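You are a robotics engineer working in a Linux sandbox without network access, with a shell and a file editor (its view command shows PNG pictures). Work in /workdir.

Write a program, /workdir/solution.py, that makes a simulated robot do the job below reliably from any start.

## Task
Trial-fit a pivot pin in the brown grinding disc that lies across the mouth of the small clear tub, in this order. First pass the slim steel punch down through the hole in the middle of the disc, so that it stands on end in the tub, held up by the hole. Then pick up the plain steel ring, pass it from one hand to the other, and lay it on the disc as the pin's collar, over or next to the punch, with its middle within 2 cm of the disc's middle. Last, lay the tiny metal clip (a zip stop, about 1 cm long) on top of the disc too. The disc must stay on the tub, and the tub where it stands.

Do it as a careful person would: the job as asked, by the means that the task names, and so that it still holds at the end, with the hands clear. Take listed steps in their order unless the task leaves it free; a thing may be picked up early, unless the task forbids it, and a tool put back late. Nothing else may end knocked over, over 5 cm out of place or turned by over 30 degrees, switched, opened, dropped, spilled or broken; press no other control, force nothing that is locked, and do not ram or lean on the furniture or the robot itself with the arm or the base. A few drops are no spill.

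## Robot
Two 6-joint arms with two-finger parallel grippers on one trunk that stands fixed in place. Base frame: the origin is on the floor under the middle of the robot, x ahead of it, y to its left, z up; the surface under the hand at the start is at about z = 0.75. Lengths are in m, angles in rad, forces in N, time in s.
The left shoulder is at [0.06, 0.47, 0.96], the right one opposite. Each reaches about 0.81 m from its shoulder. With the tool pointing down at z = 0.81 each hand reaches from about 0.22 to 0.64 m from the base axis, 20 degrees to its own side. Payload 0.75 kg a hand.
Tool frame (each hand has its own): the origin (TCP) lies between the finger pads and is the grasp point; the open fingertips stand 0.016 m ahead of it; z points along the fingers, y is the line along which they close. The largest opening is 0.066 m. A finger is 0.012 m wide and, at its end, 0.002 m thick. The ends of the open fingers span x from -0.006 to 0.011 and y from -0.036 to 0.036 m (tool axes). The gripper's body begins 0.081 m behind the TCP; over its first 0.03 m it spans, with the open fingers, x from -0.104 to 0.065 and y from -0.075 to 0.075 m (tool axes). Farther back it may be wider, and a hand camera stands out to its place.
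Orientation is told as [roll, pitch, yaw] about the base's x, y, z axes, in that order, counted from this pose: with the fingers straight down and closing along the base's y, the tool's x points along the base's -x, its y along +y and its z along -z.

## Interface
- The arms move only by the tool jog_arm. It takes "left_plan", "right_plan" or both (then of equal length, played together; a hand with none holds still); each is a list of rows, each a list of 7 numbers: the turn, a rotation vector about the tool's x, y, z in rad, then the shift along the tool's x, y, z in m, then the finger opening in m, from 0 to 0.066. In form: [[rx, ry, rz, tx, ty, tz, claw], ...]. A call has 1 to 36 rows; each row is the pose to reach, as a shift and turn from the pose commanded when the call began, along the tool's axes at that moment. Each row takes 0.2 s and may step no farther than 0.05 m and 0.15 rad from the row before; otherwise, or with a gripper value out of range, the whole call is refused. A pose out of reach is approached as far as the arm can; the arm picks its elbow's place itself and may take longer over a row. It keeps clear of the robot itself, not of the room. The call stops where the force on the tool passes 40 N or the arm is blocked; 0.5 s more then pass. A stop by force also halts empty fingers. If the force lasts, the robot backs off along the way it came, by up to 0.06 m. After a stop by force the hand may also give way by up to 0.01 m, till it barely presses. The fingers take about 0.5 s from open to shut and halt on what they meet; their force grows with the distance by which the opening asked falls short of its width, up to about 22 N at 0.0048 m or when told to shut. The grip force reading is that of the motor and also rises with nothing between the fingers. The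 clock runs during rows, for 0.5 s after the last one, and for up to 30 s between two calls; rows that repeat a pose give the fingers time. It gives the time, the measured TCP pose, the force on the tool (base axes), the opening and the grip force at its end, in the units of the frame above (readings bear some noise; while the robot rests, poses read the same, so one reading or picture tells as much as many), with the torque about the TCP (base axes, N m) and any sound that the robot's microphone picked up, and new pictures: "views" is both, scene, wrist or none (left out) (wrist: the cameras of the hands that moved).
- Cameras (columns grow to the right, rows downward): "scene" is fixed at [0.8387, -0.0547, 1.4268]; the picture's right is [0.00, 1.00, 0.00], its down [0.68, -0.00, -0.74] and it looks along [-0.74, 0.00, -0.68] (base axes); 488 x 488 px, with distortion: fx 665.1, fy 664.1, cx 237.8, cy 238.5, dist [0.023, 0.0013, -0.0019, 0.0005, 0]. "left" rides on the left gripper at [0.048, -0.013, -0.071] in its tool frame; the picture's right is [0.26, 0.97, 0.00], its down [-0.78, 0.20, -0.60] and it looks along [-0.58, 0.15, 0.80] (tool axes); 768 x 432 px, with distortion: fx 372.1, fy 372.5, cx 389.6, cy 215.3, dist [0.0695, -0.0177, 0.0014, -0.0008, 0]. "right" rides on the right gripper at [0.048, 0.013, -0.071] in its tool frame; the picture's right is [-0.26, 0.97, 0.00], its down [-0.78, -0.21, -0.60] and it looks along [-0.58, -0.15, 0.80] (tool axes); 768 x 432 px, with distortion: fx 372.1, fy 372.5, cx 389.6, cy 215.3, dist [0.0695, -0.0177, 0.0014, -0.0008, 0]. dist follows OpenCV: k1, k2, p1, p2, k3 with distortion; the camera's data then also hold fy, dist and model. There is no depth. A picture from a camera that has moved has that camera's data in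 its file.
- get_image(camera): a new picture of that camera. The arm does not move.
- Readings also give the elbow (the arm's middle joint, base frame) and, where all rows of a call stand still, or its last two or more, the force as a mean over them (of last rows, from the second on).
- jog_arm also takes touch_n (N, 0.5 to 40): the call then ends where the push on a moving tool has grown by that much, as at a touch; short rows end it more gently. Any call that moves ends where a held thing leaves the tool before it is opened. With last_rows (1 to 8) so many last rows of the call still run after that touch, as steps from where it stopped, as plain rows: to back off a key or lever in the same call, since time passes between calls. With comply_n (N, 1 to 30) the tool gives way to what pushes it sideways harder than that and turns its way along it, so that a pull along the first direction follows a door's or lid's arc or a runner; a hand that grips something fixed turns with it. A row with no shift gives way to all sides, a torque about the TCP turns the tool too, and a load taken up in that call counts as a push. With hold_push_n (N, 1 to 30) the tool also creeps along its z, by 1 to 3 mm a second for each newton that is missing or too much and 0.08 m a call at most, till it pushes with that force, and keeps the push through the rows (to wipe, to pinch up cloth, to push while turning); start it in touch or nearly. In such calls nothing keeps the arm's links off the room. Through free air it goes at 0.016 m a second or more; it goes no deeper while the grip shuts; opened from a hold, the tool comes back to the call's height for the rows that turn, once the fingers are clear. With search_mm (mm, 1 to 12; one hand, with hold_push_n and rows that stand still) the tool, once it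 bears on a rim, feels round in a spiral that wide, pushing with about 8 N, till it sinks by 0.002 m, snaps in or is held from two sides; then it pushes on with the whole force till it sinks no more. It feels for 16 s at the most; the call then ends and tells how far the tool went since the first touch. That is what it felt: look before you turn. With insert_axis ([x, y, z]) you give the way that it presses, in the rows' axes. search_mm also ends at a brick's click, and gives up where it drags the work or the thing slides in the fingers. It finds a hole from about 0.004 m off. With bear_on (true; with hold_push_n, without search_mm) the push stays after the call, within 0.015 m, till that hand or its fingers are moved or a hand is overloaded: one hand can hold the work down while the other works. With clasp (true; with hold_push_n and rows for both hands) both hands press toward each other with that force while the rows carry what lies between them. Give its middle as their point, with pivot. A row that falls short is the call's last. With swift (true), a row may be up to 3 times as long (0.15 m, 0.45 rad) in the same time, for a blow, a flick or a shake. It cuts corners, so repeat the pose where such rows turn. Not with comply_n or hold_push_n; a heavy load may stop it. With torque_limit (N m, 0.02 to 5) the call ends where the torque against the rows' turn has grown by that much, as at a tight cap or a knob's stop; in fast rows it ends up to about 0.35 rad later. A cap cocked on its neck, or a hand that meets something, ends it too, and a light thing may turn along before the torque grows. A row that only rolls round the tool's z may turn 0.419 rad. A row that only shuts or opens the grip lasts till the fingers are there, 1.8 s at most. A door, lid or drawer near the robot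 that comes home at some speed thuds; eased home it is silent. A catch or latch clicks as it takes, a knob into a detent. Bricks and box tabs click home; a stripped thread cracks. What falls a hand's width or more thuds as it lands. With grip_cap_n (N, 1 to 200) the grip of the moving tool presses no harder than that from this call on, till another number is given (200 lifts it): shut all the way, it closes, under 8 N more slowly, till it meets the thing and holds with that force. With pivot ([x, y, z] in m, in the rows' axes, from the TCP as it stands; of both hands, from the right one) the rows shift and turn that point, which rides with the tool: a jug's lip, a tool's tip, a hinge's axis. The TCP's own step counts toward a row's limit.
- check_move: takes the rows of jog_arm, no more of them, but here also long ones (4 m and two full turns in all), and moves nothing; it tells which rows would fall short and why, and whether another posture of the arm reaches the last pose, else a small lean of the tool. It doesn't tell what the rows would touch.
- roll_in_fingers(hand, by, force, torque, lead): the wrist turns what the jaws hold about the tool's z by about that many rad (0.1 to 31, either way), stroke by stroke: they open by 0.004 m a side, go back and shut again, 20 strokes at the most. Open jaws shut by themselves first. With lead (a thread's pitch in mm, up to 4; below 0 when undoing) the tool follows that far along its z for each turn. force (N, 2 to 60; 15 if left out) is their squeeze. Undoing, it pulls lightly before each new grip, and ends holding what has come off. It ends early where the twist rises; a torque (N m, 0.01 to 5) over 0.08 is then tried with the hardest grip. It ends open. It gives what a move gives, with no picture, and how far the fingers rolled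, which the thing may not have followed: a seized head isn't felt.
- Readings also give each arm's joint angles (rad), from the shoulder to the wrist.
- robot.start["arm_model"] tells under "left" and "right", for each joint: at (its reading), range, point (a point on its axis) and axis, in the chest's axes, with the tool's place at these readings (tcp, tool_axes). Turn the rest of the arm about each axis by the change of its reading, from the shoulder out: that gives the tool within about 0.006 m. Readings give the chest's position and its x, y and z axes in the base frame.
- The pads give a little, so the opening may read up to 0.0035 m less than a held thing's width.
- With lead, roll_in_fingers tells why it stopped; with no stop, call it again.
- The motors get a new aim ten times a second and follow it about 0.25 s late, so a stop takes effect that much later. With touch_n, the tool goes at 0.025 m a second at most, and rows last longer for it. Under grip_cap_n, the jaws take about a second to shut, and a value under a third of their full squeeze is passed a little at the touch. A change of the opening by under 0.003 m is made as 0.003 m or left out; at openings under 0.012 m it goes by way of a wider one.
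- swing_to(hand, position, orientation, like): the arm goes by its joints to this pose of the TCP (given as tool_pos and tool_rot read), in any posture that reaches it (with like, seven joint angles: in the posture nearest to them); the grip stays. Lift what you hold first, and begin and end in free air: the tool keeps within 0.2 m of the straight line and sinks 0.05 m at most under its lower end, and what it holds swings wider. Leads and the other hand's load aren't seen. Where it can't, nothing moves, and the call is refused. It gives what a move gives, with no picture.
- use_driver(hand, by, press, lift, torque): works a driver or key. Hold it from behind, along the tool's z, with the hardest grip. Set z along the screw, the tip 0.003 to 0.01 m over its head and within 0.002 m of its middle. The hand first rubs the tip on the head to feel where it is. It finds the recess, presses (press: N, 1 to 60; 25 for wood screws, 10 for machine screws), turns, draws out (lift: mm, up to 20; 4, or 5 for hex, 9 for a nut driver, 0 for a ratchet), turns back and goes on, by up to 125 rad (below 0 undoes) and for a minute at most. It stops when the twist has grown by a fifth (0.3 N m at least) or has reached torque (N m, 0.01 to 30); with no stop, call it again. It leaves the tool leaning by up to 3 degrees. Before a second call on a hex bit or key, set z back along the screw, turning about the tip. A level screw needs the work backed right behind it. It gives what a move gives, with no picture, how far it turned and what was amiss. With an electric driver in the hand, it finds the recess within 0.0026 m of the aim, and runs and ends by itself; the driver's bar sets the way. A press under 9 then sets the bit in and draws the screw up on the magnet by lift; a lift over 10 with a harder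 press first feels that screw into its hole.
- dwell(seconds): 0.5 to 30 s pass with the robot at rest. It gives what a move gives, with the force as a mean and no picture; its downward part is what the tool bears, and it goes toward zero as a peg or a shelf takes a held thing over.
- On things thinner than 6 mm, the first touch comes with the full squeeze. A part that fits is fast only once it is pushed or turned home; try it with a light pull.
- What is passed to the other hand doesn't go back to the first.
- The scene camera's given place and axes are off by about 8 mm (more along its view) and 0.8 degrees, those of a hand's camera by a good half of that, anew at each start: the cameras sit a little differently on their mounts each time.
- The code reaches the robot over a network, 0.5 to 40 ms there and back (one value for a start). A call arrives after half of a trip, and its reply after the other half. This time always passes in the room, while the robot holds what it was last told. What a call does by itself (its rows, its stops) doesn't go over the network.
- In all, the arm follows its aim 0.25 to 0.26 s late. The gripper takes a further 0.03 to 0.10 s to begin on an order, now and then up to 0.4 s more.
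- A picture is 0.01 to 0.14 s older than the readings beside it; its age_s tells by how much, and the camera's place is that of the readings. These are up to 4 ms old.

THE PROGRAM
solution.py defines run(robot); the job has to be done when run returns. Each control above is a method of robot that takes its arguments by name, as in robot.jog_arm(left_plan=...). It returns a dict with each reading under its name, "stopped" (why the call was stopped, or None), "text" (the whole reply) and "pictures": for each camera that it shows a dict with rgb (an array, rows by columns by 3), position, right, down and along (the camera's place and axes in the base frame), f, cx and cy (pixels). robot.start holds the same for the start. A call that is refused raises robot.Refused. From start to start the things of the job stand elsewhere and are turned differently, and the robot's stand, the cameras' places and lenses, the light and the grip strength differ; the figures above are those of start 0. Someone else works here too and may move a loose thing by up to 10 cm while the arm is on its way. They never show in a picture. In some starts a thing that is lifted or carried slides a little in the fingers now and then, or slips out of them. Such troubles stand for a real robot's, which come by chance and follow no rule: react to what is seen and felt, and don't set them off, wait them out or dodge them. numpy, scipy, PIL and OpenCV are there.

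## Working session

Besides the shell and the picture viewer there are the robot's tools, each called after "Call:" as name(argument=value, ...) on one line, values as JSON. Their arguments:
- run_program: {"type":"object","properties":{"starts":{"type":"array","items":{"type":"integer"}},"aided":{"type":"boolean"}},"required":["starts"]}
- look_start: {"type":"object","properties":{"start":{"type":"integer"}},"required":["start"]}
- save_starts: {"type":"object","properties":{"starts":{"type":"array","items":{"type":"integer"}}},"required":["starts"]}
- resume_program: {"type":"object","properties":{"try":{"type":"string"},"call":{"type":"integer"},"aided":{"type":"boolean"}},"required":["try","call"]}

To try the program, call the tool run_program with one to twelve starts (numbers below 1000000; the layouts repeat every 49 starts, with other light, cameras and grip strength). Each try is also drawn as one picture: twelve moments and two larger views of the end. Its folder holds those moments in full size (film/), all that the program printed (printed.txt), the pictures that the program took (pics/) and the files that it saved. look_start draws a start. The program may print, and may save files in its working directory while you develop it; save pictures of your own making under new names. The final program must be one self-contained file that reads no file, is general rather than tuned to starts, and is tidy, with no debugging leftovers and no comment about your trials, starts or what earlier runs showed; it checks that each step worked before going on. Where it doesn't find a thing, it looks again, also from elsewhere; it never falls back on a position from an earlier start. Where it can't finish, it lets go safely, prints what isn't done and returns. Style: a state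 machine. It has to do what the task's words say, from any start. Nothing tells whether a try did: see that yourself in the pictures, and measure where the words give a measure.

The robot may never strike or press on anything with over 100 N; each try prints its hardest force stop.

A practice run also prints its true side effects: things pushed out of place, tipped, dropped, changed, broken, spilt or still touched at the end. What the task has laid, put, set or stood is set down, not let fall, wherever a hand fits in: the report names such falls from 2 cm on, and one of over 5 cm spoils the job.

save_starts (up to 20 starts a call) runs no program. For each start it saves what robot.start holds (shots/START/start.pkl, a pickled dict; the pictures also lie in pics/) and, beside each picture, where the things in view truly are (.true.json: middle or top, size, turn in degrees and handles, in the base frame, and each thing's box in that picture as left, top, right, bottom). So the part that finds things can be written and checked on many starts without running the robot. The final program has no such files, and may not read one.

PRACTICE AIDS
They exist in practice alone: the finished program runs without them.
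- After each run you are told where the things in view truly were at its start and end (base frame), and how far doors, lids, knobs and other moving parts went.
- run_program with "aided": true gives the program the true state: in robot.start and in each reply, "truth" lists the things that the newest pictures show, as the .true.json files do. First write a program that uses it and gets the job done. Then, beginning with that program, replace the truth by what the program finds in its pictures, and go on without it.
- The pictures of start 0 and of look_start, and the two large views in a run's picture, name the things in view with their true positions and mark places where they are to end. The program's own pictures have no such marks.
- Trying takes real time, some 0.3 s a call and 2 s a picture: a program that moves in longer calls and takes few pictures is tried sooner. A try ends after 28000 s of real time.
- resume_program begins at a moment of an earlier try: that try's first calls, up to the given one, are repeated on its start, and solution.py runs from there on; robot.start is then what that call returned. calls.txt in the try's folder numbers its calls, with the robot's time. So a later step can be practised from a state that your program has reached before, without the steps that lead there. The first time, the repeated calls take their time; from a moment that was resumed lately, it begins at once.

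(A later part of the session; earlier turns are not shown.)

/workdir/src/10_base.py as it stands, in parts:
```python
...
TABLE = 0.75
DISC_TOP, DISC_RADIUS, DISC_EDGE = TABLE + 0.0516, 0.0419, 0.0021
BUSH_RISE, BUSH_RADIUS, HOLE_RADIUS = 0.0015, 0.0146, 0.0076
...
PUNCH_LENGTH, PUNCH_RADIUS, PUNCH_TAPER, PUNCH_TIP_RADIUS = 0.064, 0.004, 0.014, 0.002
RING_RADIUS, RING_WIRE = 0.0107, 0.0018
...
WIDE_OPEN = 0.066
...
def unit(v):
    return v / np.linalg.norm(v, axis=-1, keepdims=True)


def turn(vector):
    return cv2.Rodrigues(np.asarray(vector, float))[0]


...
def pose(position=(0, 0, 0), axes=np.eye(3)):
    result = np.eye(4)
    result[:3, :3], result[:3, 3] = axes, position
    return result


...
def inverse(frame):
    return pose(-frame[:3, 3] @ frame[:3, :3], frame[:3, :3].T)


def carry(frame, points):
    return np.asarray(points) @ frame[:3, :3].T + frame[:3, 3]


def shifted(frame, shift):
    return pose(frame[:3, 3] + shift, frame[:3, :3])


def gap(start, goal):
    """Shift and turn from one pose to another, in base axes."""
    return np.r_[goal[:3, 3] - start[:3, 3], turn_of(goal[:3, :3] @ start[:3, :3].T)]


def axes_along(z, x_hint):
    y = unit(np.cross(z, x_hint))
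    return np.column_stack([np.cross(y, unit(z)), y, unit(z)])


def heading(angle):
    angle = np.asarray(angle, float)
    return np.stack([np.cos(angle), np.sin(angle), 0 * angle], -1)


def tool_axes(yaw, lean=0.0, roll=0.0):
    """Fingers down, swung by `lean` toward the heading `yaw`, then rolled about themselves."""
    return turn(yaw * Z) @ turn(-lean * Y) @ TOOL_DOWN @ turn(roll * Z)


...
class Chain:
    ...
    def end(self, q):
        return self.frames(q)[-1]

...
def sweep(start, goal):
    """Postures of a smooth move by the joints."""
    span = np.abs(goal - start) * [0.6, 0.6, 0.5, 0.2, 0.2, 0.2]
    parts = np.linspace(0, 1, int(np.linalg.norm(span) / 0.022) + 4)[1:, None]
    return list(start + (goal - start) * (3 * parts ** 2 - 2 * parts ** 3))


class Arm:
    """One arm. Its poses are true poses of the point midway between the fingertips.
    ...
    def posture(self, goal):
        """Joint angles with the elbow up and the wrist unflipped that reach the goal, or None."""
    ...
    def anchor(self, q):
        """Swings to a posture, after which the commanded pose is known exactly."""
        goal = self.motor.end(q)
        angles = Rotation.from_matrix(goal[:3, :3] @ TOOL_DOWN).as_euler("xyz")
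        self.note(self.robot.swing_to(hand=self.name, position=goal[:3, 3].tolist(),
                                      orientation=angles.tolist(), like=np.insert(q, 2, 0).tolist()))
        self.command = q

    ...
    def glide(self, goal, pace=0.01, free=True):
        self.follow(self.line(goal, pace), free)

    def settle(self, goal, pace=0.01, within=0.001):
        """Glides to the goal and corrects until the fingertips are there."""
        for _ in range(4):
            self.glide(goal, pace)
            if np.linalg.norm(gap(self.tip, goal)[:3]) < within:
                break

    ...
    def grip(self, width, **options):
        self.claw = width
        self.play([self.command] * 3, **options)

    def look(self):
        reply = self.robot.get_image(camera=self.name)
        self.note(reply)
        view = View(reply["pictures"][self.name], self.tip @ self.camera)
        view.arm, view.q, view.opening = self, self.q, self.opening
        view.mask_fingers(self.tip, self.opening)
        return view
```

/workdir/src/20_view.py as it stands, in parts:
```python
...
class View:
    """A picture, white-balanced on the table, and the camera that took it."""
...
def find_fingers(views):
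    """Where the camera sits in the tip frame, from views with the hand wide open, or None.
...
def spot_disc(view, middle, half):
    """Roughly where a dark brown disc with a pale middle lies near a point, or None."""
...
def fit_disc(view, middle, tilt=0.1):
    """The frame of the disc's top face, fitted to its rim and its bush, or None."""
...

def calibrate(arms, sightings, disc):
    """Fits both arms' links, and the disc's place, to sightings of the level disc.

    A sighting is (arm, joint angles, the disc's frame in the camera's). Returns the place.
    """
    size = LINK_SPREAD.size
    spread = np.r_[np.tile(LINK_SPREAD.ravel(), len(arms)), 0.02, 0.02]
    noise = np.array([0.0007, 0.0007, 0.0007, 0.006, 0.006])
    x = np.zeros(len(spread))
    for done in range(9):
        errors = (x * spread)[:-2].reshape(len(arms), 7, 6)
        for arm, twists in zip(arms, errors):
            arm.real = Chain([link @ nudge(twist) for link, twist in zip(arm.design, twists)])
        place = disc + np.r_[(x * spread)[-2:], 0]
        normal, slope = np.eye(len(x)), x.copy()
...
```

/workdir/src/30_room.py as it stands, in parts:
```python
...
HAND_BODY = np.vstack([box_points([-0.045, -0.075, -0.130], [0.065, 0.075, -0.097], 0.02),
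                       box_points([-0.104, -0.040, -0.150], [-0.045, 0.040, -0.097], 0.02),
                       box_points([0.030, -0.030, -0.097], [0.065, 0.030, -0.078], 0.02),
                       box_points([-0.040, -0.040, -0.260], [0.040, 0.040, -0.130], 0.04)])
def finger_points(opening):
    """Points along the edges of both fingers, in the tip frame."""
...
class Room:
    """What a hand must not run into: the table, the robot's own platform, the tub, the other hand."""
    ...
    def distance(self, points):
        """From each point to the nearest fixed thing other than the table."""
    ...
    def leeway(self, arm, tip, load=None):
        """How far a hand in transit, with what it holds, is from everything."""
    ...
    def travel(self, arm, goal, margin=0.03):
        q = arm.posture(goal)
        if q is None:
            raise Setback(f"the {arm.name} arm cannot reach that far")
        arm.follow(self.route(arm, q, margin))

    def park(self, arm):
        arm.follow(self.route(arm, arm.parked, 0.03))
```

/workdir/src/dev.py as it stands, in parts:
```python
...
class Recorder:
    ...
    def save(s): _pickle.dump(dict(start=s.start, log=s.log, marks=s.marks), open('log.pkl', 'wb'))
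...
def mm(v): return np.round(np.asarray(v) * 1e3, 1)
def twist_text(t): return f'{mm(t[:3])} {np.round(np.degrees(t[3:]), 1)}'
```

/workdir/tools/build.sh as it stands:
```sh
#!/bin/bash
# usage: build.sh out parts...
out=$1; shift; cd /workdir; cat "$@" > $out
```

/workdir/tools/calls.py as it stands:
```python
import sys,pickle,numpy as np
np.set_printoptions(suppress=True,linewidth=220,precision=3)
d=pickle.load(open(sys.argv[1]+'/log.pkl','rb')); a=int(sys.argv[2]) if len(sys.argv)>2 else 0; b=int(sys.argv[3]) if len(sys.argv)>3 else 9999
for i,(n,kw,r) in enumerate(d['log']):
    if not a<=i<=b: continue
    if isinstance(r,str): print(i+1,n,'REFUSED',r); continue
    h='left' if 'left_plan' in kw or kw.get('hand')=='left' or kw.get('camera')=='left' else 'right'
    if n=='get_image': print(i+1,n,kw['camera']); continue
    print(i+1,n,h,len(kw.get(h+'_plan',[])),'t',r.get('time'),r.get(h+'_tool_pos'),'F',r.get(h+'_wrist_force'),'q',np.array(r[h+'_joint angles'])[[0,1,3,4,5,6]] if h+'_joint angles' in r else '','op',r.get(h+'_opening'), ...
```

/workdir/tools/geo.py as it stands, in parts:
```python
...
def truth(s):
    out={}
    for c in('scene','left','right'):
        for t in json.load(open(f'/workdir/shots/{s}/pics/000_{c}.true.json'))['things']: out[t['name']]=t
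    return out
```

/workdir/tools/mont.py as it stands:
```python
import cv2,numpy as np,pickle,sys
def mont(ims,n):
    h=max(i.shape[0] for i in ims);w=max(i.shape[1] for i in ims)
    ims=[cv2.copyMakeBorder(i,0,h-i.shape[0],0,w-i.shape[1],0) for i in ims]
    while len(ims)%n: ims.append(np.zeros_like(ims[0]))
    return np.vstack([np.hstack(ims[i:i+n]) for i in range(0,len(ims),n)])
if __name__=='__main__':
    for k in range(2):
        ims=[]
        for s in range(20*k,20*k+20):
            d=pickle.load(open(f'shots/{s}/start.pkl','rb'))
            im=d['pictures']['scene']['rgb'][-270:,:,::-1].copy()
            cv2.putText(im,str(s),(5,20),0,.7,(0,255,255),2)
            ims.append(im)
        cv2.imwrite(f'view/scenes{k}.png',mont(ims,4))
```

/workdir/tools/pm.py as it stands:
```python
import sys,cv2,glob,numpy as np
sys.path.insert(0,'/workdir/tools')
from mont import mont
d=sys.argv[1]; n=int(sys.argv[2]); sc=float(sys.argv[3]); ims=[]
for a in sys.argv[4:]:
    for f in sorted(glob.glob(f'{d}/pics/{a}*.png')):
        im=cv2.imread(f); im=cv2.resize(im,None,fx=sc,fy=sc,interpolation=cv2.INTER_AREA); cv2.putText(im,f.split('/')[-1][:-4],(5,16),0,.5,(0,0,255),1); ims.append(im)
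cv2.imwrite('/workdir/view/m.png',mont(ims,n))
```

Call:
run_program(starts=[0,30], aided=true)

```text
start 0: the program ran to its end; ended at 217 s after 56 calls; force stops 0; side effects: none; picture: runs/008_start0/film.png
truly, at the start (base frame, m): steel punch middle [0.304, 0.108, 0.754], turned 30.0 degrees; small lidded tub middle [0.383, -0.06, 0.774], turned -90.0 degrees; steel ring middle [0.415, 0.11, 0.752], turned -171.0 degrees; grinding disc middle [0.383, -0.06, 0.8], turned -90.0 degrees; zip stop middle [0.414, -0.269, 0.751], turned 134.0 degrees; lid middle [0.453, -0.48, 0.847], turned -90.0 degrees; left lid clip middle [0.613, -0.338, 0.798], turned to -0.0 degrees (shut 0.0, open 100.0); parts jar middle [0.453, -0.48, 0.797], turned -90.0 degrees; lid middle [0.303, -0.47, 0.758], turned -90.0 degrees; lid middle [0.613, -0.425, 0.809], turned -90.0 degrees; clip-lid box middle [0.613, -0.425, 0.78], turned -90.0 degrees
truly, at the end (base frame, m): steel punch middle [0.304, 0.108, 0.754], turned 30.0 degrees; small lidded tub middle [0.383, -0.06, 0.774], turned -90.0 degrees; steel ring middle [0.415, 0.11, 0.752], turned -171.0 degrees; grinding disc middle [0.383, -0.06, 0.8], turned -90.0 degrees; zip stop middle [0.414, -0.269, 0.751], turned 134.0 degrees; lid middle [0.453, -0.48, 0.847], turned -90.0 degrees; lid middle [0.303, -0.47, 0.758], turned -90.0 degrees; parts jar middle [0.453, -0.48, 0.797], turned -90.0 degrees; lid middle [0.613, -0.425, 0.809], turned -90.0 degrees; left lid clip middle [0.613, -0.338, 0.798], turned to -0.0 degrees (shut 0.0, open 100.0); right lid clip middle [0.613, -0.512, 0.798], turned to -0.0 degrees (shut 0.0, open 100.0); clip-lid box middle [0.613, -0.425, 0.78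], turned -90.0 degrees
truly, parts that move: left lid clip turns from 0 (shut) to 100 (open) degrees: -0 at the start, -0 to -0 on the way, -0 at the end; right lid clip turns from 0 (shut) to 100 (open) degrees: -0 at the start, -0 to -0 on the way, -0 at the end
left q [ 1.04  0.63  1.22 -0.06  1.12 -0.24] miss [-1.7 -7.4  0.2] [-2.   0.1  0.5] share 0.99 (array([-15. ,   8.4,   2.7]), array([0.15, 1.99]))
left q [0.65 1.   0.97 1.31 1.27 0.95] miss [ 0.5  1.4 -5.6] [0.6 0.6 0.3] share 0.82 (array([-2.5,  5.6, -5. ]), array([ 0.53, -0.38]))
left q [0.84 0.62 1.52 1.25 0.39 1.9 ] miss [ 1.1 -0.4  1.2] [-0.2 -0.4  0.1] share 1.00 (array([-0.6,  0.9, -0.4]), array([0.07, 0.17]))
left q [ 0.84  0.59  1.48  0.52  0.38 -2.79] miss [-1.4  1.6 -3.4] [0.1 0.7 0.1] share 1.00 (array([-0.7,  0.8, -0.7]), array([-0.13,  0.13]))
left q [ 1.26  0.82  1.02 -0.55  0.85  2.61] miss [0.1 0.4 0.9] [ 0.   0.1 -0.1] share 1.00 (array([ 0.3, -0.1,  0.5]), array([-0.01, -0.03]))
left q [ 1.27  0.78  1.1  -0.81  0.82 -2.77] miss [1.1 0.3 0.1] [-0.2 -0.   0.1] share 1.00 (array([-0.2, -0.3,  0. ]), array([-0.08,  0.17]))
left q [ 1.03  0.5   1.69 -0.96  0.27 -1.04] miss [-1.  -0.8 -0.2] [ 0.  -0.1 -0.1] share 1.00 (array([-0.2, -0.5,  0.1]), array([-0.1 ,  0.06]))
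left q [0.86 0.78 0.99 0.45 0.84 2.78] miss [ 1.   1.1 -0.3] [ 0.1 -0.2 -0.1] share 1.00 (array([-0.3, -0.3, -0.1]), array([-0.02,  0.06]))
right q [0.95 0.46 1.52 0.01 1.17 0.08] miss [ 7.5  6.4 -1.2] [ 1.3 -2.2  0.9] share 1.00 (array([7.1, 8. , 0.9]), array([-2.25, -1.43]))
right q [0.49 0.95 0.92 0.93 1.42 2.18] miss [-4.   0.7 -3.3] [-1.5  3.1 -2. ] share 1.00 (array([-9.4,  1.3,  3.7]), array([2.96, 1.14]))
right q [ 0.81  0.79  0.93  0.04  1.32 -2.67] miss [0.7 1.1 3.8] [ 0.6 -0.6 -0.4] share 1.00 (array([-0.9, -0.2,  0.1]), array([-0.38, -0.26]))
right q [0.62 0.41 1.87 1.18 0.49 2.26] miss [ 0.4 -1.3 -0.4] [-0.  -0.2  0.1] share 1.00 (array([ 0.2, -0.5,  0.3]), array([-0.25,  0.02]))
right q [ 1.21  0.72  1.14 -0.52  1.13  2.81] miss [-0.9 -0.3 -0.9] [-0.2 -0.  -0.1] share 1.00 (array([-0.5, -0.4, -0.4]), array([-0.07,  0.17]))
right q [ 1.33  0.66  1.4  -0.99  1.06 -2.54] miss [-0.1 -0.3 -0.7] [-0.   0.1  0. ] share 1.00 (array([-0.4, -0.1, -0. ]), array([-0.1 ,  0.12]))
right q [ 0.94  0.2   2.04 -0.82  0.36 -1.09] miss [ 0.4 -0.   0.3] [ 0.1 -0.2  0. ] share 1.00 (array([ 0.4,  0. , -0.2]), array([-0.32, -0.16]))
right q [ 0.71  0.51  1.51  0.32  0.77 -2.87] miss [-0.2  0.6 -0.2] [-0.1  0.   0.2] share 1.00 (array([ 0. , -0.5, -0.4]), array([-0.06,  0.07]))
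cal rms [0.12 0.16 0.14 0.09 0.07] disc [377.2 -60.6 801.6] true [0.383, -0.06, 0.8] t 217.3

start 30: the program ran to its end; ended at 53 s after 16 calls; force stops 0; side effects: none; picture: runs/008_start30/film.png
truly, at the start (base frame, m): steel punch middle [0.503, 0.035, 0.754], turned 97.0 degrees; small lidded tub middle [0.482, -0.11, 0.774], turned -90.0 degrees; steel ring middle [0.56, 0.057, 0.752], turned 92.0 degrees; grinding disc middle [0.482, -0.11, 0.8], turned -90.0 degrees; zip stop middle [0.498, -0.177, 0.751], turned -97.0 degrees; lid middle [0.552, -0.53, 0.847], turned -90.0 degrees; lid middle [0.402, -0.52, 0.758], turned -90.0 degrees; parts jar middle [0.552, -0.53, 0.797], turned -90.0 degrees; left lid clip middle [0.712, -0.388, 0.798], turned to -0.0 degrees (shut 0.0, open 100.0); open gusset bag middle [0.74, -0.27, 0.778]
truly, at the end (base frame, m): steel punch middle [0.503, 0.035, 0.754], turned 97.0 degrees; small lidded tub middle [0.482, -0.11, 0.774], turned -90.0 degrees; steel ring middle [0.56, 0.057, 0.752], turned 92.0 degrees; grinding disc middle [0.482, -0.11, 0.8], turned -90.0 degrees; zip stop middle [0.498, -0.177, 0.751], turned -97.0 degrees; lid middle [0.402, -0.52, 0.758], turned -90.0 degrees; lid middle [0.552, -0.53, 0.847], turned -90.0 degrees; open gusset bag middle [0.74, -0.16, 0.778]; parts jar middle [0.552, -0.53, 0.797], turned -90.0 degrees; open gusset bag middle [0.74, -0.27, 0.778]; left lid clip middle [0.712, -0.388, 0.798], turned to -0.0 degrees (shut 0.0, open 100.0)
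truly, parts that move: left lid clip turns from 0 (shut) to 100 (open) degrees: -0 at the start, -0 to -0 on the way, -0 at the end
left q [0.86 0.77 1.14 0.73 0.65 0.7 ] miss [-0.3 -1.6  4.1] [-1.2  1.2  1. ] share 1.00 (array([-10.9,  12.2,   4. ]), array([1.28, 1.29]))
left q [ 1.17  0.9   1.07 -1.35  0.6  -2.31] miss [ 2.8  8.6 -4.3] [ 2.3 -0.2  0.5] share 0.99 (array([ 5.5, 15.1, -2.5]), array([-0.16, -2.36]))
left q [ 1.1   0.82  1.14 -0.68  0.39  2.59] miss [ 1.3  2.3 -0.2] [ 0.1 -0.1  0.4] share 0.99 (array([ 1. ,  1.3, -0.1]), array([-0.03, -0.11]))
Traceback (most recent call last):
  File "solution.py", line 705, in run
    arms, room, sightings = setup(robot)
                            ~~~~~^^^^^^^
  File "solution.py", line 687, in setup
    room.travel(arm, tip)
    ~~~~~~~~~~~^^^^^^^^^^
  File "solution.py", line 612, in travel
    raise Setback(f"the {arm.name} arm cannot reach that far")
<run_path>.Setback: the left arm cannot reach that far
```

```bash
cd /workdir; cat > exp/c1.py <<'EOF'


def facing(arm, axes, target, away, above=0.0):
    """The hand's pose, turned as given, whose camera has the target `above` its axis."""
    camera = pose(axes=axes) @ arm.camera
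    return pose(target - carry(camera, away * unit(Z - above * Y)), axes)


def disc_outlooks(room, arm, count):
    """Turns of the hand, with distances, that show the disc from postures unlike each other."""
    chance = np.random.default_rng(0)
    outward, outlooks, postures = arm.outward(room.disc), [], []
    for _ in range(2500):
        yaw, lean, roll, away = chance.uniform([-1.3, -0.3, -2.9, 0.16], [1.3, 1.35, 2.9, 0.22])
        axes = tool_axes(outward + yaw, lean, roll)
        tip = facing(arm, axes, room.disc, away)
        q = arm.posture(tip) if (tip @ arm.camera)[2, 2] < -0.6 else None
        if q is not None and q[2] > 1.0 and abs(q[3]) < 1.9 and room.leeway(arm, tip) > 0.05:
            outlooks.append((axes, away))
            postures.append(q * [3, 3, 2, 1, 1.5, 0.6])
            if len(outlooks) == 100: break
    postures = np.array(postures)
    chosen = [np.linalg.norm(postures - postures.mean(0), axis=1).argmin()]
    while len(chosen) < count:
        chosen.append(np.linalg.norm(postures[:, None] - postures[chosen], axis=-1).min(1).argmax())
    return [outlooks[i] for i in chosen[:1] + sorted(chosen[1:], key=lambda i: postures[i, 5])]


def setup(robot, count=7, verbose=False, pin=True):
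    readings = dict(robot.start)
    arms = [Arm(robot, readings, n) for n in ('left', 'right')]
    room = Room(arms)
    for arm in arms:
        v = View(robot.start['pictures'][arm.name]); v.arm, v.opening = arm, arm.opening
        arm.anchor(arm.parked)
        arm.camera = find_fingers([v, arm.look()])
    scene = View(robot.get_image(camera='scene')['pictures']['scene'])
    room.disc = guess = spot_disc(scene, np.array([0.45, 0, 0]), 0.3)
    if pin: room.disc = guess = np.r_[robot.truth['grinding disc']['centre'][:2], DISC_TOP]
    sightings = []
    for arm in arms:
        arm.tag = 'cal'
        for axes, away in disc_outlooks(room, arm, count):
            tip = facing(arm, axes, room.disc, away)
            if arm.posture(tip) is None: continue
            room.travel(arm, tip)
            view = arm.look()
            middle = spot_disc(view, room.disc, 0.08)
            frame, share = (None, 0) if middle is None else fit_disc(view, middle)
            if frame is not None:
                sightings.append((arm, view.q, inverse(view.pose) @ frame))
                before = room.disc
                room.disc = calibrate(arms, sightings, guess, 0.0004 if pin else 0.02)
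            if verbose: print(arm.name, 'q', arm.q, 'miss', twist_text(gap(arm.tip, tip)), 'share %.2f' % share, '' if frame is None else (mm(frame[:3, 3] - before), np.degrees(frame[:2, 2])))
        room.park(arm)
    res = np.array([np.r_[(f[:3, 3] - room.disc) * 1e3, np.degrees(f[:2, 2])] for a, q, s in sightings for f in [a.real.end(q) @ a.camera @ s]])
    print('cal', len(sightings), 'rms', np.sqrt((res ** 2).mean(0)), 'disc', mm(room.disc), 'true', robot.truth.get('grinding disc', {}).get('centre'), 't', readings['time'])
    return arms, room, sightings
EOF
python3 - <<'EOF'
p='/workdir/src/20_view.py'; s=open(p).read()
s=s.replace("def calibrate(arms, sightings, disc):","def calibrate(arms, sightings, disc, doubt=0.02):").replace("len(arms)), 0.02, 0.02]","len(arms)), doubt, doubt]")
open(p,'w').write(s)
p='/workdir/src/10_base.py'; s=open(p).read()
s=s.replace("/ 0.022) + 4","/ 0.028) + 4")
open(p,'w').write(s)
EOF
cat > exp/m1.py <<'EOF'


def strain(arm, tip):
    """How awkward a pose is for the arm; infinite if it is out of reach."""
    q = arm.posture(tip)
    if q is None:
        return np.inf
    return (4 * max(1.2 - q[2], 0) ** 2 + 2 * max(0.6 - q[4], 0) ** 2 + 0.3 * max(abs(q[3]) - 1.2, 0) ** 2
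            + 0.5 * max(abs(q[5]) - 2.2, 0) ** 2)


def table_grasp(point, yaw, lean):
    """The tip pose that has a finger corner on the table and a low point well within the pads."""
    height, slant = point[2] - TABLE, abs(lean)
    behind = height * np.tan(slant + (0.2 if lean > 0 else 0.35))
    ahead = min(height / max(np.tan(slant), 1e-6), 0.0098 / np.cos(slant) + height * np.tan(0.27 - slant))
    forward = heading(yaw) * (1 if lean > 0 else -1)
    corner = point - height * Z - (ahead - behind) / 2 * forward
    return pose(corner + 0.0049 * (np.cos(slant) * forward + np.sin(slant) * Z), tool_axes(yaw, lean))


def near_gaps(room, tip, opening):
    """How far the fingers and the body are from what they must not touch."""
    fingers, body = carry(tip, finger_points(opening)), carry(tip, HAND_BODY)
    return room.distance(fingers).min(), min(room.distance(body).min(), body[:, 2].min() - TABLE)


def crowding(room, tip, opening):
    fingers, body = near_gaps(room, tip, opening)
    if fingers < 0.002 or body < 0.01:
        return np.inf
    return max(1 - fingers / 0.01, 0) + max(1 - body / 0.03, 0)


def best_of(options):
    cost, choice = min(options, key=lambda option: option[0], default=(np.inf, None))
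    return choice if np.isfinite(cost) else None


def true_frame(robot, name):
    t = robot.truth[name]
    return pose(t['centre'], turn(np.radians(t['yaw'] + (180 if name == 'steel punch' else 0)) * Z))


def tell(robot, arm, name, label):
    arm.tag = label
    arm.look()
    t = robot.last_truth.get(name)
    print(label, 'open', mm(arm.opening), 'F', robot_force(arm), 'tip', mm(arm.tip[:3, 3]), '' if t is None else ('in tip', mm(carry(inverse(arm.tip), t['centre'])), 'at', t['centre'], 'yaw', t.get('yaw'), 'tilt', t.get('tilt')))


def robot_force(arm): return arm.readings[arm.name + '_gripper_force']


def pick(robot, room, arm, name, tip, opening):
    hover = shifted(tip, 0.05 * Z)
    room.travel(arm, hover, 0.02)
    tell(robot, arm, name, 'hover ' + name)
    arm.grip(opening)
    arm.settle(shifted(tip, 0.008 * Z), 0.008)
    print('  low miss', twist_text(gap(shifted(tip, 0.008 * Z), arm.tip)), 'q', arm.q)
    arm.glide(shifted(tip, -0.003 * Z), 0.003, free=False)
    print('  touch miss', twist_text(gap(tip, arm.tip)))
    arm.grip(0)
    print('  shut miss', twist_text(gap(tip, arm.tip)))
    tell(robot, arm, name, '  shut')
    held_at = arm.tip
    arm.glide(hover, 0.006, free=False)
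    tell(robot, arm, name, '  lifted')
    return held_at


def do_punch(robot, room, left, right):
    thing = true_frame(robot, 'steel punch')
    along = np.arctan2(thing[1, 0], thing[0, 0])
    point = carry(thing, [0.007 - PUNCH_LENGTH / 2, 0, 0]); point[2] = TABLE + PUNCH_RADIUS
    options = []
    for lean in np.radians([12, 16, 20, 25, 30]):
        for skew in (0, -0.2, 0.2):
            tip = table_grasp(point, along + np.pi + skew, -lean)
            options.append((strain(left, tip) + strain(left, shifted(tip, .05 * Z)) + crowding(room, tip, 0.024) + 3 * abs(skew) + abs(lean - 0.38), (tip, lean, skew)))
    choice = best_of(options)
    if choice is None: print('no punch grasp'); return
    tip, lean, skew = choice; print('punch grasp', np.degrees([lean, skew]))
    at = pick(robot, room, left, 'steel punch', tip, 0.024)
    hold = inverse(at) @ pose(thing[:3, 3], turn(skew * Z) @ thing[:3, :3]); hold[1, 3] = 0
    left.load = carry(hold, np.linspace(-.032, .032, 9)[:, None] * X)
    options = []
    for yaw in np.arange(0, 2 * np.pi, 0.1):
        upright = pose(np.r_[room.disc[:2], TABLE + 0.007 + 0.032], axes_along(heading(yaw), -Z))
        tip = upright @ inverse(hold)
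        options.append((strain(left, tip) + strain(left, shifted(tip, .07 * Z)) + crowding(room, tip, 0.02), tip))
    goal = best_of(options)
    print('insert heading', np.degrees(np.arctan2(goal[1, 2], goal[0, 2])), 'q', left.posture(goal), 'gaps', mm(near_gaps(room, goal, .02)))
    room.travel(left, shifted(goal, 0.075 * Z), 0.02)
    left.settle(shifted(goal, 0.056 * Z), 0.005)
    print('  miss', twist_text(gap(shifted(goal, 0.056 * Z), left.tip)))
    # observer
    target = carry(left.tip @ hold, [0.012, 0, 0]); side = left.tip[:3, 1]
    options = []
    chance = np.random.default_rng(1)
    for _ in range(400):
        yaw, lean, roll, away = chance.uniform([-1.6, -0.2, -1.5, 0.15], [1.0, 1.0, 1.5, 0.22])
        tip = facing(right, tool_axes(right.outward(target) + yaw, lean, roll), target, away, 0.2)
        sight = unit(target - (tip @ right.camera)[:3, 3])
        options.append((3 * (1 - abs(sight @ side)) + 3 * away, tip))
    for cost, tip in sorted(options, key=lambda o: o[0]):
        if strain(right, tip) < 0.5 and room.leeway(right, tip) > 0.025: break
    print('observer', cost, right.posture(tip))
    room.travel(right, tip, 0.02)
    tell(robot, right, 'steel punch', 'observe'); print('  expected', mm((left.tip @ hold)[:3, 3]))
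    left.glide(shifted(goal, 0.04 * Z), 0.003); left.settle(shifted(goal, 0.035 * Z), 0.003)
    tell(robot, right, 'steel punch', 'entered'); print('  expected', mm((left.tip @ hold)[:3, 3]))
    left.glide(goal, 0.003, free=False); print('  miss', twist_text(gap(goal, left.tip)))
    tell(robot, right, 'steel punch', 'down'); print('  expected', mm((left.tip @ hold)[:3, 3]))
    left.grip(0.022); left.load = None
    tell(robot, right, 'steel punch', 'released')
    room.tub_top = TABLE + 0.067
    left.glide(shifted(goal, 0.045 * Z - 0.02 * goal[:3, 2]), 0.005)
    left.grip(WIDE_OPEN)
    room.park(left)
    tell(robot, right, 'steel punch', 'standing')
    room.park(right)


def do_ring(robot, room, left, right):
    point = np.r_[robot.truth['steel ring']['centre'][:2], TABLE + RING_WIRE]
    options = []
    for lean in np.radians(np.arange(0, 40, 4)):
        for yaw in (0, -.3, .3, -.6, .6):
            tip = table_grasp(point, left.outward(point) + yaw, lean + 1e-6)
            options.append((strain(left, tip) + strain(left, shifted(tip, .05 * Z)) + crowding(room, tip, 0.04) + 2 * lean + .1 * abs(yaw), (tip, lean, yaw)))
    tip, lean, yaw = best_of(options); print('ring grasp', np.degrees([lean, yaw]))
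    at = pick(robot, room, left, 'steel ring', tip, 0.04)
    hold = inverse(at) @ pose(point, tool_axes(left.outward(point) + yaw)); hold[1, 3] = 0   # ring z ~ tool z
    # how the right hand will hold it
    options = []
    for lean in np.radians(np.arange(0, 40, 4)):
        for yaw in (0, -.3, .3):
            axes = tool_axes(right.outward(room.disc) + yaw, lean)
            ring = pose(room.disc + (BUSH_RISE + RING_WIRE + 0.004) * Z, tool_axes(right.outward(room.disc) + yaw))
            tip = pose(ring[:3, 3] + 0.0035 * axes[:, 2], axes)
            options.append((strain(right, tip) + 2 * lean + .1 * abs(yaw), (tip, inverse(tip) @ ring, lean)))
    lay, hold2, lean = best_of(options); print('lay lean', np.degrees(lean))
    options = []
    chance = np.random.default_rng(2)
    for _ in range(600):
        x, y, z, yaw, pitch, roll = chance.uniform([.3, -.15, .87, -2.4, -.4, -np.pi], [.55, .2, .95, -.7, .4, np.pi])
        ring = pose([x, y, z], tool_axes(yaw, np.pi / 2 + pitch, roll))
        giver = ring @ inverse(hold)
        cost = strain(left, giver)
        if not np.isfinite(cost): continue
        for way in (1, -1):
            taker = ring @ pose(axes=turn(np.pi * X) @ turn(way * np.pi / 2 * Z)) @ inverse(hold2)
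            back = shifted(taker, 0.05 * ring[:3, 2])
            low = min(room.leeway(left, giver), room.leeway(right, taker) + 0)
            gaps = min(min(near_gaps(room, t, 0.04)) for t in (giver, taker, back))
            options.append((cost + strain(right, taker) + strain(right, back) + 10 * (z - .87) + (np.inf if gaps < 0.025 else 0), (giver, taker, ring)))
    giver, taker, ring = best_of(options)
    print('hand-over at', mm(ring[:3, 3]), ring[:3, 2], 'q', left.posture(giver), right.posture(taker))
    room.travel(left, giver); left.settle(giver)
    ring_now = left.tip @ hold; taker = ring_now @ inverse(ring) @ taker; normal = ring_now[:3, 2]
    room.travel(right, shifted(taker, 0.05 * normal), 0.01)
    tell(robot, right, 'steel ring', 'facing'); print('  expected', mm(ring_now[:3, 3]))
    tell(robot, left, 'steel ring', 'giver')
    right.grip(0.04)
    right.settle(shifted(taker, 0.012 * normal), 0.006)
    right.settle(taker, 0.003); print('  miss', twist_text(gap(taker, right.tip)))
    tell(robot, right, 'steel ring', 'around')
    right.grip(0)
    tell(robot, right, 'steel ring', 'both')
    left.grip(0.04)
    left.glide(shifted(left.tip, -0.05 * normal), 0.006)
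    tell(robot, right, 'steel ring', 'taken'); print('  hold2', mm(hold2[:3, 3]))
    left.grip(WIDE_OPEN); room.park(left)
    p = robot.truth['steel punch']['centre']; off = np.r_[(np.array(p[:2]) - room.disc[:2]) * 1.6, 0]
    lay = shifted(lay, off)
    room.travel(right, shifted(lay, 0.045 * Z), 0.02)
    tell(robot, right, 'steel ring', 'above')
    right.settle(shifted(lay, 0.02 * Z), 0.005)
    tell(robot, right, 'steel ring', 'just above')
    right.glide(lay, 0.003, free=False); print('  miss', twist_text(gap(lay, right.tip)))
    right.grip(0.034)
    right.glide(shifted(lay, 0.06 * Z), 0.006); right.grip(WIDE_OPEN)
    tell(robot, right, 'steel ring', 'laid')


def do_clip(robot, room, right):
    thing = true_frame(robot, 'zip stop')
    along = np.arctan2(thing[1, 0], thing[0, 0])
    point = np.r_[thing[:2, 3], TABLE + 0.0018]
    options = []
    for lean in np.radians(np.arange(-32, 40, 4)):
        for quarter in range(4):
            tip = table_grasp(point, along + quarter * np.pi / 2, lean + 1e-6)
            options.append((strain(right, tip) + strain(right, shifted(tip, .05 * Z)) + crowding(room, tip, 0.022) + 2 * abs(lean) + quarter % 2, (tip, lean, quarter)))
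    tip, lean, quarter = best_of(options); print('clip grasp', np.degrees(lean), quarter)
    at = pick(robot, room, right, 'zip stop', tip, 0.022)
    hold = inverse(at) @ pose(point, thing[:3, :3]); hold[1, 3] = 0
    options = []
    for a in np.arange(0, 6.28, .5):
        for yaw in np.arange(0, 6.28, .5):
            for lean in (0, .15, .3):
                axes = turn(yaw * Z) @ at[:3, :3]
                axes = turn(-lean * np.cross(Z, heading(right.outward(room.disc)))) @ axes
                tip = pose(room.disc + 0.029 * heading(a) + 0.0048 * Z - axes @ hold[:3, 3], axes)
                options.append((strain(right, tip) + crowding(room, tip, 0.016) * 0 + 2 * lean if room.distance(carry(tip, finger_points(.016))).min() > .001 else np.inf, tip))
    lay = best_of(options)
    room.travel(right, shifted(lay, 0.045 * Z), 0.02)
    tell(robot, right, 'zip stop', 'above')
    right.settle(shifted(lay, 0.008 * Z), 0.005)
    right.glide(lay, 0.002, free=False); print('  miss', twist_text(gap(lay, right.tip)))
    right.grip(0.016)
    right.glide(shifted(lay, 0.06 * Z), 0.006); right.grip(WIDE_OPEN)
    tell(robot, right, 'zip stop', 'laid')
    room.park(right)


def run(robot):
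    robot = Recorder(robot)
    try:
        (left, right), room, sightings = setup(robot, 6)
        do_punch(robot, room, left, right)
        do_ring(robot, room, left, right)
        do_clip(robot, room, right)
        print('time', left.readings['time'])
    except Exception:
        _tb.print_exc()
    finally:
        robot.save()
EOF
tools/build.sh solution.py src/10_base.py src/20_view.py src/30_room.py src/dev.py exp/c1.py exp/m1.py; python3 -c "exec(open('solution.py').read())"
```

```text
(no output)
```

Call:
run_program(starts=[0], aided=true)

```text
start 0: the program ran to its end; ended at 334 s after 129 calls; force stops 1, the hardest at 40 N; side effects: none; picture: runs/009_start0/film.png
truly, at the start (base frame, m): steel punch middle [0.304, 0.108, 0.754], turned 30.0 degrees; small lidded tub middle [0.383, -0.06, 0.774], turned -90.0 degrees; steel ring middle [0.415, 0.11, 0.752], turned -171.0 degrees; grinding disc middle [0.383, -0.06, 0.8], turned -90.0 degrees; zip stop middle [0.414, -0.269, 0.751], turned 134.0 degrees; lid middle [0.453, -0.48, 0.847], turned -90.0 degrees; left lid clip middle [0.613, -0.338, 0.798], turned to -0.0 degrees (shut 0.0, open 100.0); parts jar middle [0.453, -0.48, 0.797], turned -90.0 degrees; lid middle [0.303, -0.47, 0.758], turned -90.0 degrees; lid middle [0.613, -0.425, 0.809], turned -90.0 degrees; clip-lid box middle [0.613, -0.425, 0.78], turned -90.0 degrees
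truly, at the end (base frame, m): steel punch middle [0.384, -0.058, 0.783], turned 44.0 degrees; small lidded tub middle [0.384, -0.059, 0.774], turned -90.0 degrees; steel ring middle [0.376, -0.093, 0.799], turned -153.0 degrees; grinding disc middle [0.389, -0.054, 0.798], turned -89.0 degrees; zip stop middle [0.417, -0.267, 0.751], turned 135.0 degrees; parts jar middle [0.453, -0.48, 0.797], turned -90.0 degrees; lid middle [0.303, -0.47, 0.758], turned -90.0 degrees
truly, parts that move: left lid clip turns from 0 (shut) to 100 (open) degrees: -0 at the start, -0 to -0 on the way, -0 at the end; right lid clip turns from 0 (shut) to 100 (open) degrees: -0 at the start, -0 to -0 on the way, -0 at the end
, 'at', [0.415, 0.109, 0.799], 'yaw', -170.0, 'tilt', 0)
lay lean 0.0
hand-over at [502.3 -20.1 886.1] [ 0.05 -0.99  0.09] q [0.57 1.02 1.3  2.1  1.18 1.74] [0.5  0.94 1.32 1.77 1.14 0.38]
facing open 65.9 F 0.0 tip [503.7 -66.6 889.5] ('in tip', array([ 1. ,  1.3, 46.7]), 'at', [0.502, -0.02, 0.887], 'yaw', 0.0, 'tilt', 95)
  expected [501.6 -20.5 886.7]
giver open 21.6 F 21.8 tip [501.7 -20.3 888. ] ('in tip', array([-0.2, -1. , -0.4]), 'at', [0.502, -0.02, 0.887], 'yaw', 0.0, 'tilt', 95)
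  miss [-0.2 -0.7 -0.5] [-0.2 -0.1  0.1]
around open 40.0 F 0.1 tip [501.3 -17.7 885.8] ('in tip', array([ 3.1,  2.7, -1.7]), 'at', [0.502, -0.019, 0.89], 'yaw', 0.0, 'tilt', 95)
both open 21.2 F 21.6 tip [503.5 -18.  887.6] ('in tip', array([ 2.4, -1.5, -2. ]), 'at', [0.501, -0.02, 0.889], 'yaw', 0.0, 'tilt', 95)
taken open 21.2 F 21.9 tip [502.8 -16.9 886.7] ('in tip', array([ 2.5, -1.8, -2.1]), 'at', [0.5, -0.019, 0.888], 'yaw', 0.0, 'tilt', 95)
  hold2 [ 0.   0.  -3.5]
above open 3.2 F 21.9 tip [384.7 -58.7 849. ] ('in tip', array([ 4.3,  0.1, -3. ]), 'at', [0.382, -0.062, 0.852], 'yaw', 53.0, 'tilt', 90)
just above open 3.2 F 21.8 tip [386.4 -57.4 824.8] ('in tip', array([ 4.3, -0.4, -2.2]), 'at', [0.384, -0.061, 0.827], 'yaw', 53.0, 'tilt', 90)
  miss [-0.8 -1.1  2.3] [-0.1  0.2  0.1]
laid open 65.9 F 0.1 tip [387.4 -53.4 869.4] ('in tip', array([ 39.1, -15.5,  69.9]), 'at', [0.376, -0.093, 0.799], 'yaw', -153.0, 'tilt', 6)
clip grasp 0.0 0
hover zip stop open 65.9 F 0.1 tip [ 414.1 -270.4  802.1] ('in tip', array([-1.2, -0.8, 51.1]), 'at', [0.414, -0.269, 0.751], 'yaw', 134.0, 'tilt', 0)
  low miss [0.1 0.  0.1] [-0.   0.1  0. ] q [ 0.54  0.51  1.88 -0.01  0.7  -1.75]
  touch miss [-0.2 -0.6  1. ] [-0.1  0.3  0.1]
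Traceback (most recent call last):
  File "solution.py", line 929, in run
    do_clip(robot, room, right)
    ~~~~~~~^^^^^^^^^^^^^^^^^^^^
  File "solution.py", line 902, in do_clip
    at = pick(robot, room, right, 'zip stop', tip, 0.022)
  File "solution.py", line 768, in pick
    arm.grip(0)
    ~~~~~~~~^^^
  File "solution.py", line 306, in grip
    self.play([self.command] * 3, **options)
    ~~~~~~~~~^^^^^^^^^^^^^^^^^^^^^^^^^^^^^^^
  File "solution.py", line 252, in play
    raise Setback(f"the {self.name} arm was stopped: {reply['stopped']}")
<run_path>.Setback: the right arm was stopped: stopped in row 1 (right hand): the force on the tool passed its limit at 40 N (the readings are from after the stop); the commanded pose is now the measured one
```

```bash
cd /workdir; head -40 runs/009_start0/printed.txt; python3 tools/calls.py runs/009_start0 120; ls runs/009_start0/pics | grep png | tr '\n' ' '
```

```text
cal 12 rms [0.12 0.14 0.11 0.07 0.09] disc [382.9 -60.  801.6] true [0.383, -0.06, 0.8] t 136.8
punch grasp [20.  0.]
hover steel punch open 65.9 F 0.1 tip [324.5 120.9 801.4] ('in tip', array([ 6.8, -1.2, 52.8]), 'at', [0.304, 0.108, 0.754], 'yaw', 30.0, 'tilt', 0)
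  low miss [-0.3 -0.9 -0.2] [-0.  -0.   0.1] q [0.76 0.66 1.65 0.43 0.95 1.04]
  touch miss [ 0.6 -2.   2.3] [-0.3 -0.2  0.1]
  shut miss [ 0.7 -1.9  2.3] [-0.4  0.   0.4]
  shut open 6.8 F 22.4 tip [325.3 118.  753.9] ('in tip', array([22.1, -0.1,  8.1]), 'at', [0.305, 0.106, 0.754], 'yaw', 29.0, 'tilt', 5)
  lifted open 6.8 F 21.7 tip [323.  120.9 800.5] ('in tip', array([22.9,  0.1,  7.9]), 'at', [0.302, 0.109, 0.801], 'yaw', 29.0, 'tilt', 5)
insert heading -111.6964300244055 q [ 0.71  1.    1.23  1.49  1.07 -2.12] gaps [ 4.5 28.1]
  miss [-0.8  0.2 -0.8] [-0.1  0.  -0.1]
observer 0.7354055016368842 [ 1.4   0.67  1.42 -0.87  1.3   1.64]
observe open 65.9 F 0.0 tip [304.7 -38.3 866.5] ('in tip', array([-34.6, -10.1,  77.9]), 'at', [0.384, -0.059, 0.841], 'yaw', 46.0, 'tilt', 90)
  expected [382.2 -59.8 844.2]
entered open 65.9 F 0.1 tip [304.4 -38.7 865.1] ('in tip', array([-22. ,  -2.1,  89.5]), 'at', [0.383, -0.058, 0.821], 'yaw', 25.0, 'tilt', 91)
  expected [382.9 -59.8 824. ]
  miss [-0.6 -0.4  0.5] [-0.1  0.4 -0.1]
down open 65.9 F 0.1 tip [304.  -38.9 864.5] ('in tip', array([  0.1,   8.7, 112.1]), 'at', [0.383, -0.059, 0.787], 'yaw', 21.0, 'tilt', 91)
  expected [382.1 -60.4 789.5]
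released open 65.9 F 0.1 tip [303.9 -39.1 864.1] ('in tip', array([ -1.3,  10.2, 113.7]), 'at', [0.385, -0.058, 0.786], 'yaw', 19.0, 'tilt', 93)
standing open 65.9 F 0.1 tip [303.5 -39.4 862. ] ('in tip', array([ -3.1,   9.7, 112.5]), 'at', [0.385, -0.058, 0.786], 'yaw', 19.0, 'tilt', 93)
ring grasp [0. 0.]
hover steel ring open 65.9 F 0.0 tip [414.6 109.7 799.4] ('in tip', array([-0.1,  0.5, 47.4]), 'at', [0.415, 0.11, 0.752], 'yaw', -171.0, 'tilt', 0)
  low miss [ 0.3  0.2 -0.4] [ 0.1  0.  -0.2] q [0.79 0.78 1.36 0.02 0.98 0.01]
  touch miss [0.3 0.1 1.7] [-0.1 -0.2 -0.1]
  shut miss [-0.2 -0.6  1.6] [-0.1 -0.3  0.3]
  shut open 21.6 F 21.8 tip [414.8 109.4 751.6] ('in tip', array([ 0.3,  0.6, -0.4]), 'at', [0.415, 0.11, 0.752], 'yaw', -170.0, 'tilt', 0)
  lifted open 21.6 F 22.1 tip [414.6 108.8 798.9] ('in tip', array([-0.1,  0.4, -0.1]), 'at', [0.415, 0.109, 0.799], 'yaw', -170.0, 'tilt', 0)
lay lean 0.0
hand-over at [502.3 -20.1 886.1] [ 0.05 -0.99  0.09] q [0.57 1.02 1.3  2.1  1.18 1.74] [0.5  0.94 1.32 1.77 1.14 0.38]
facing open 65.9 F 0.0 tip [503.7 -66.6 889.5] ('in tip', array([ 1. ,  1.3, 46.7]), 'at', [0.502, -0.02, 0.887], 'yaw', 0.0, 'tilt', 95)
  expected [501.6 -20.5 886.7]
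giver open 21.6 F 21.8 tip [501.7 -20.3 888. ] ('in tip', array([-0.2, -1. , -0.4]), 'at', [0.502, -0.02, 0.887], 'yaw', 0.0, 'tilt', 95)
  miss [-0.2 -0.7 -0.5] [-0.2 -0.1  0.1]
around open 40.0 F 0.1 tip [501.3 -17.7 885.8] ('in tip', array([ 3.1,  2.7, -1.7]), 'at', [0.502, -0.019, 0.89], 'yaw', 0.0, 'tilt', 95)
both open 21.2 F 21.6 tip [503.5 -18.  887.6] ('in tip', array([ 2.4, -1.5, -2. ]), 'at', [0.501, -0.02, 0.889], 'yaw', 0.0, 'tilt', 95)
taken open 21.2 F 21.9 tip [502.8 -16.9 886.7] ('in tip', array([ 2.5, -1.8, -2.1]), 'at', [0.5, -0.019, 0.888], 'yaw', 0.0, 'tilt', 95)
  hold2 [ 0.   0.  -3.5]
above open 3.2 F 21.9 tip [384.7 -58.7 849. ] ('in tip', array([ 4.3,  0.1, -3. ]), 'at', [0.382, -0.062, 0.852], 'yaw', 53.0, 'tilt', 90)
just above open 3.2 F 21.8 tip [386.4 -57.4 824.8] ('in tip', array([ 4.3, -0.4, -2.2]), 'at', [0.384, -0.061, 0.827], 'yaw', 53.0, 'tilt', 90)
  miss [-0.8 -1.1  2.3] [-0.1  0.2  0.1]
121 get_image right
122 jog_arm right 26 t 325.7 [0.4144, -0.2616, 0.8169] F [14.3, 9.8, -5.6] q [ 0.538  0.405  1.876 -0.016  0.808 -1.747] op 0.0659  
123 get_image right
124 jog_arm right 3 t 327.1 [0.4145, -0.2626, 0.8172] F [7.1, 3.7, -7.7] q [ 0.536  0.405  1.876 -0.017  0.808 -1.749] op 0.0223  
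125 jog_arm right 8 t 329.2 [0.4133, -0.2592, 0.7728] F [3.8, 1.5, 6.6] q [ 0.545  0.51   1.887 -0.019  0.698 -1.745] op 0.0223  
126 jog_arm right 3 t 330.4 [0.413, -0.2596, 0.7714] F [-12.8, -6.7, 3.2] q [ 0.543  0.513  1.885 -0.017  0.698 -1.751] op 0.0223  
127 jog_arm right 3 t 331.5 [0.4144, -0.2601, 0.773] F [-2.5, -2.0, -10.4] q [ 0.539  0.511  1.883 -0.016  0.702 -1.749] op 0.0223  
128 jog_arm right 6 t 333.3 [0.4142, -0.2607, 0.7658] F [-0.5, 0.4, 17.0] q [ 0.538  0.529  1.883 -0.014  0.688 -1.752] op 0.0209  
129 jog_arm right 3 t 334.1 [0.4152, -0.2595, 0.7662] F [-1.2, -1.0, -1.4] q [ 0.539  0.529  1.881 -0.016  0.682 -1.756] op 0.0076 stopped in row 1 (right hand): the force on the tool passed its limit at 40 N (the readings are from after the stop); the commanded pose is now the measured one 
000_left.png 000_right.png 000_scene.png 002_left.png 004_right.png 005_scene.png 008_left.png 011_left.png 013_left.png 018_left.png 021_left.png 027_left.png 033_right.png 037_right.png 040_right.png 046_right.png 049_right.png 055_right.png 061_left.png 069_left.png 071_left.png 083_right.png 087_right.png 090_right.png 092_right.png 098_right.png 103_left.png 109_left.png 111_left.png 120_right.png 121_left.png 129_right.png 131_right.png 135_right.png 142_right.png 145_right.png 151_right.png 153_right.png 
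```

```bash
cd /workdir; python3 tools/pm.py runs/009_start0 2 1.0 109 111 120 129 135 142
```

```text
(no output)
```

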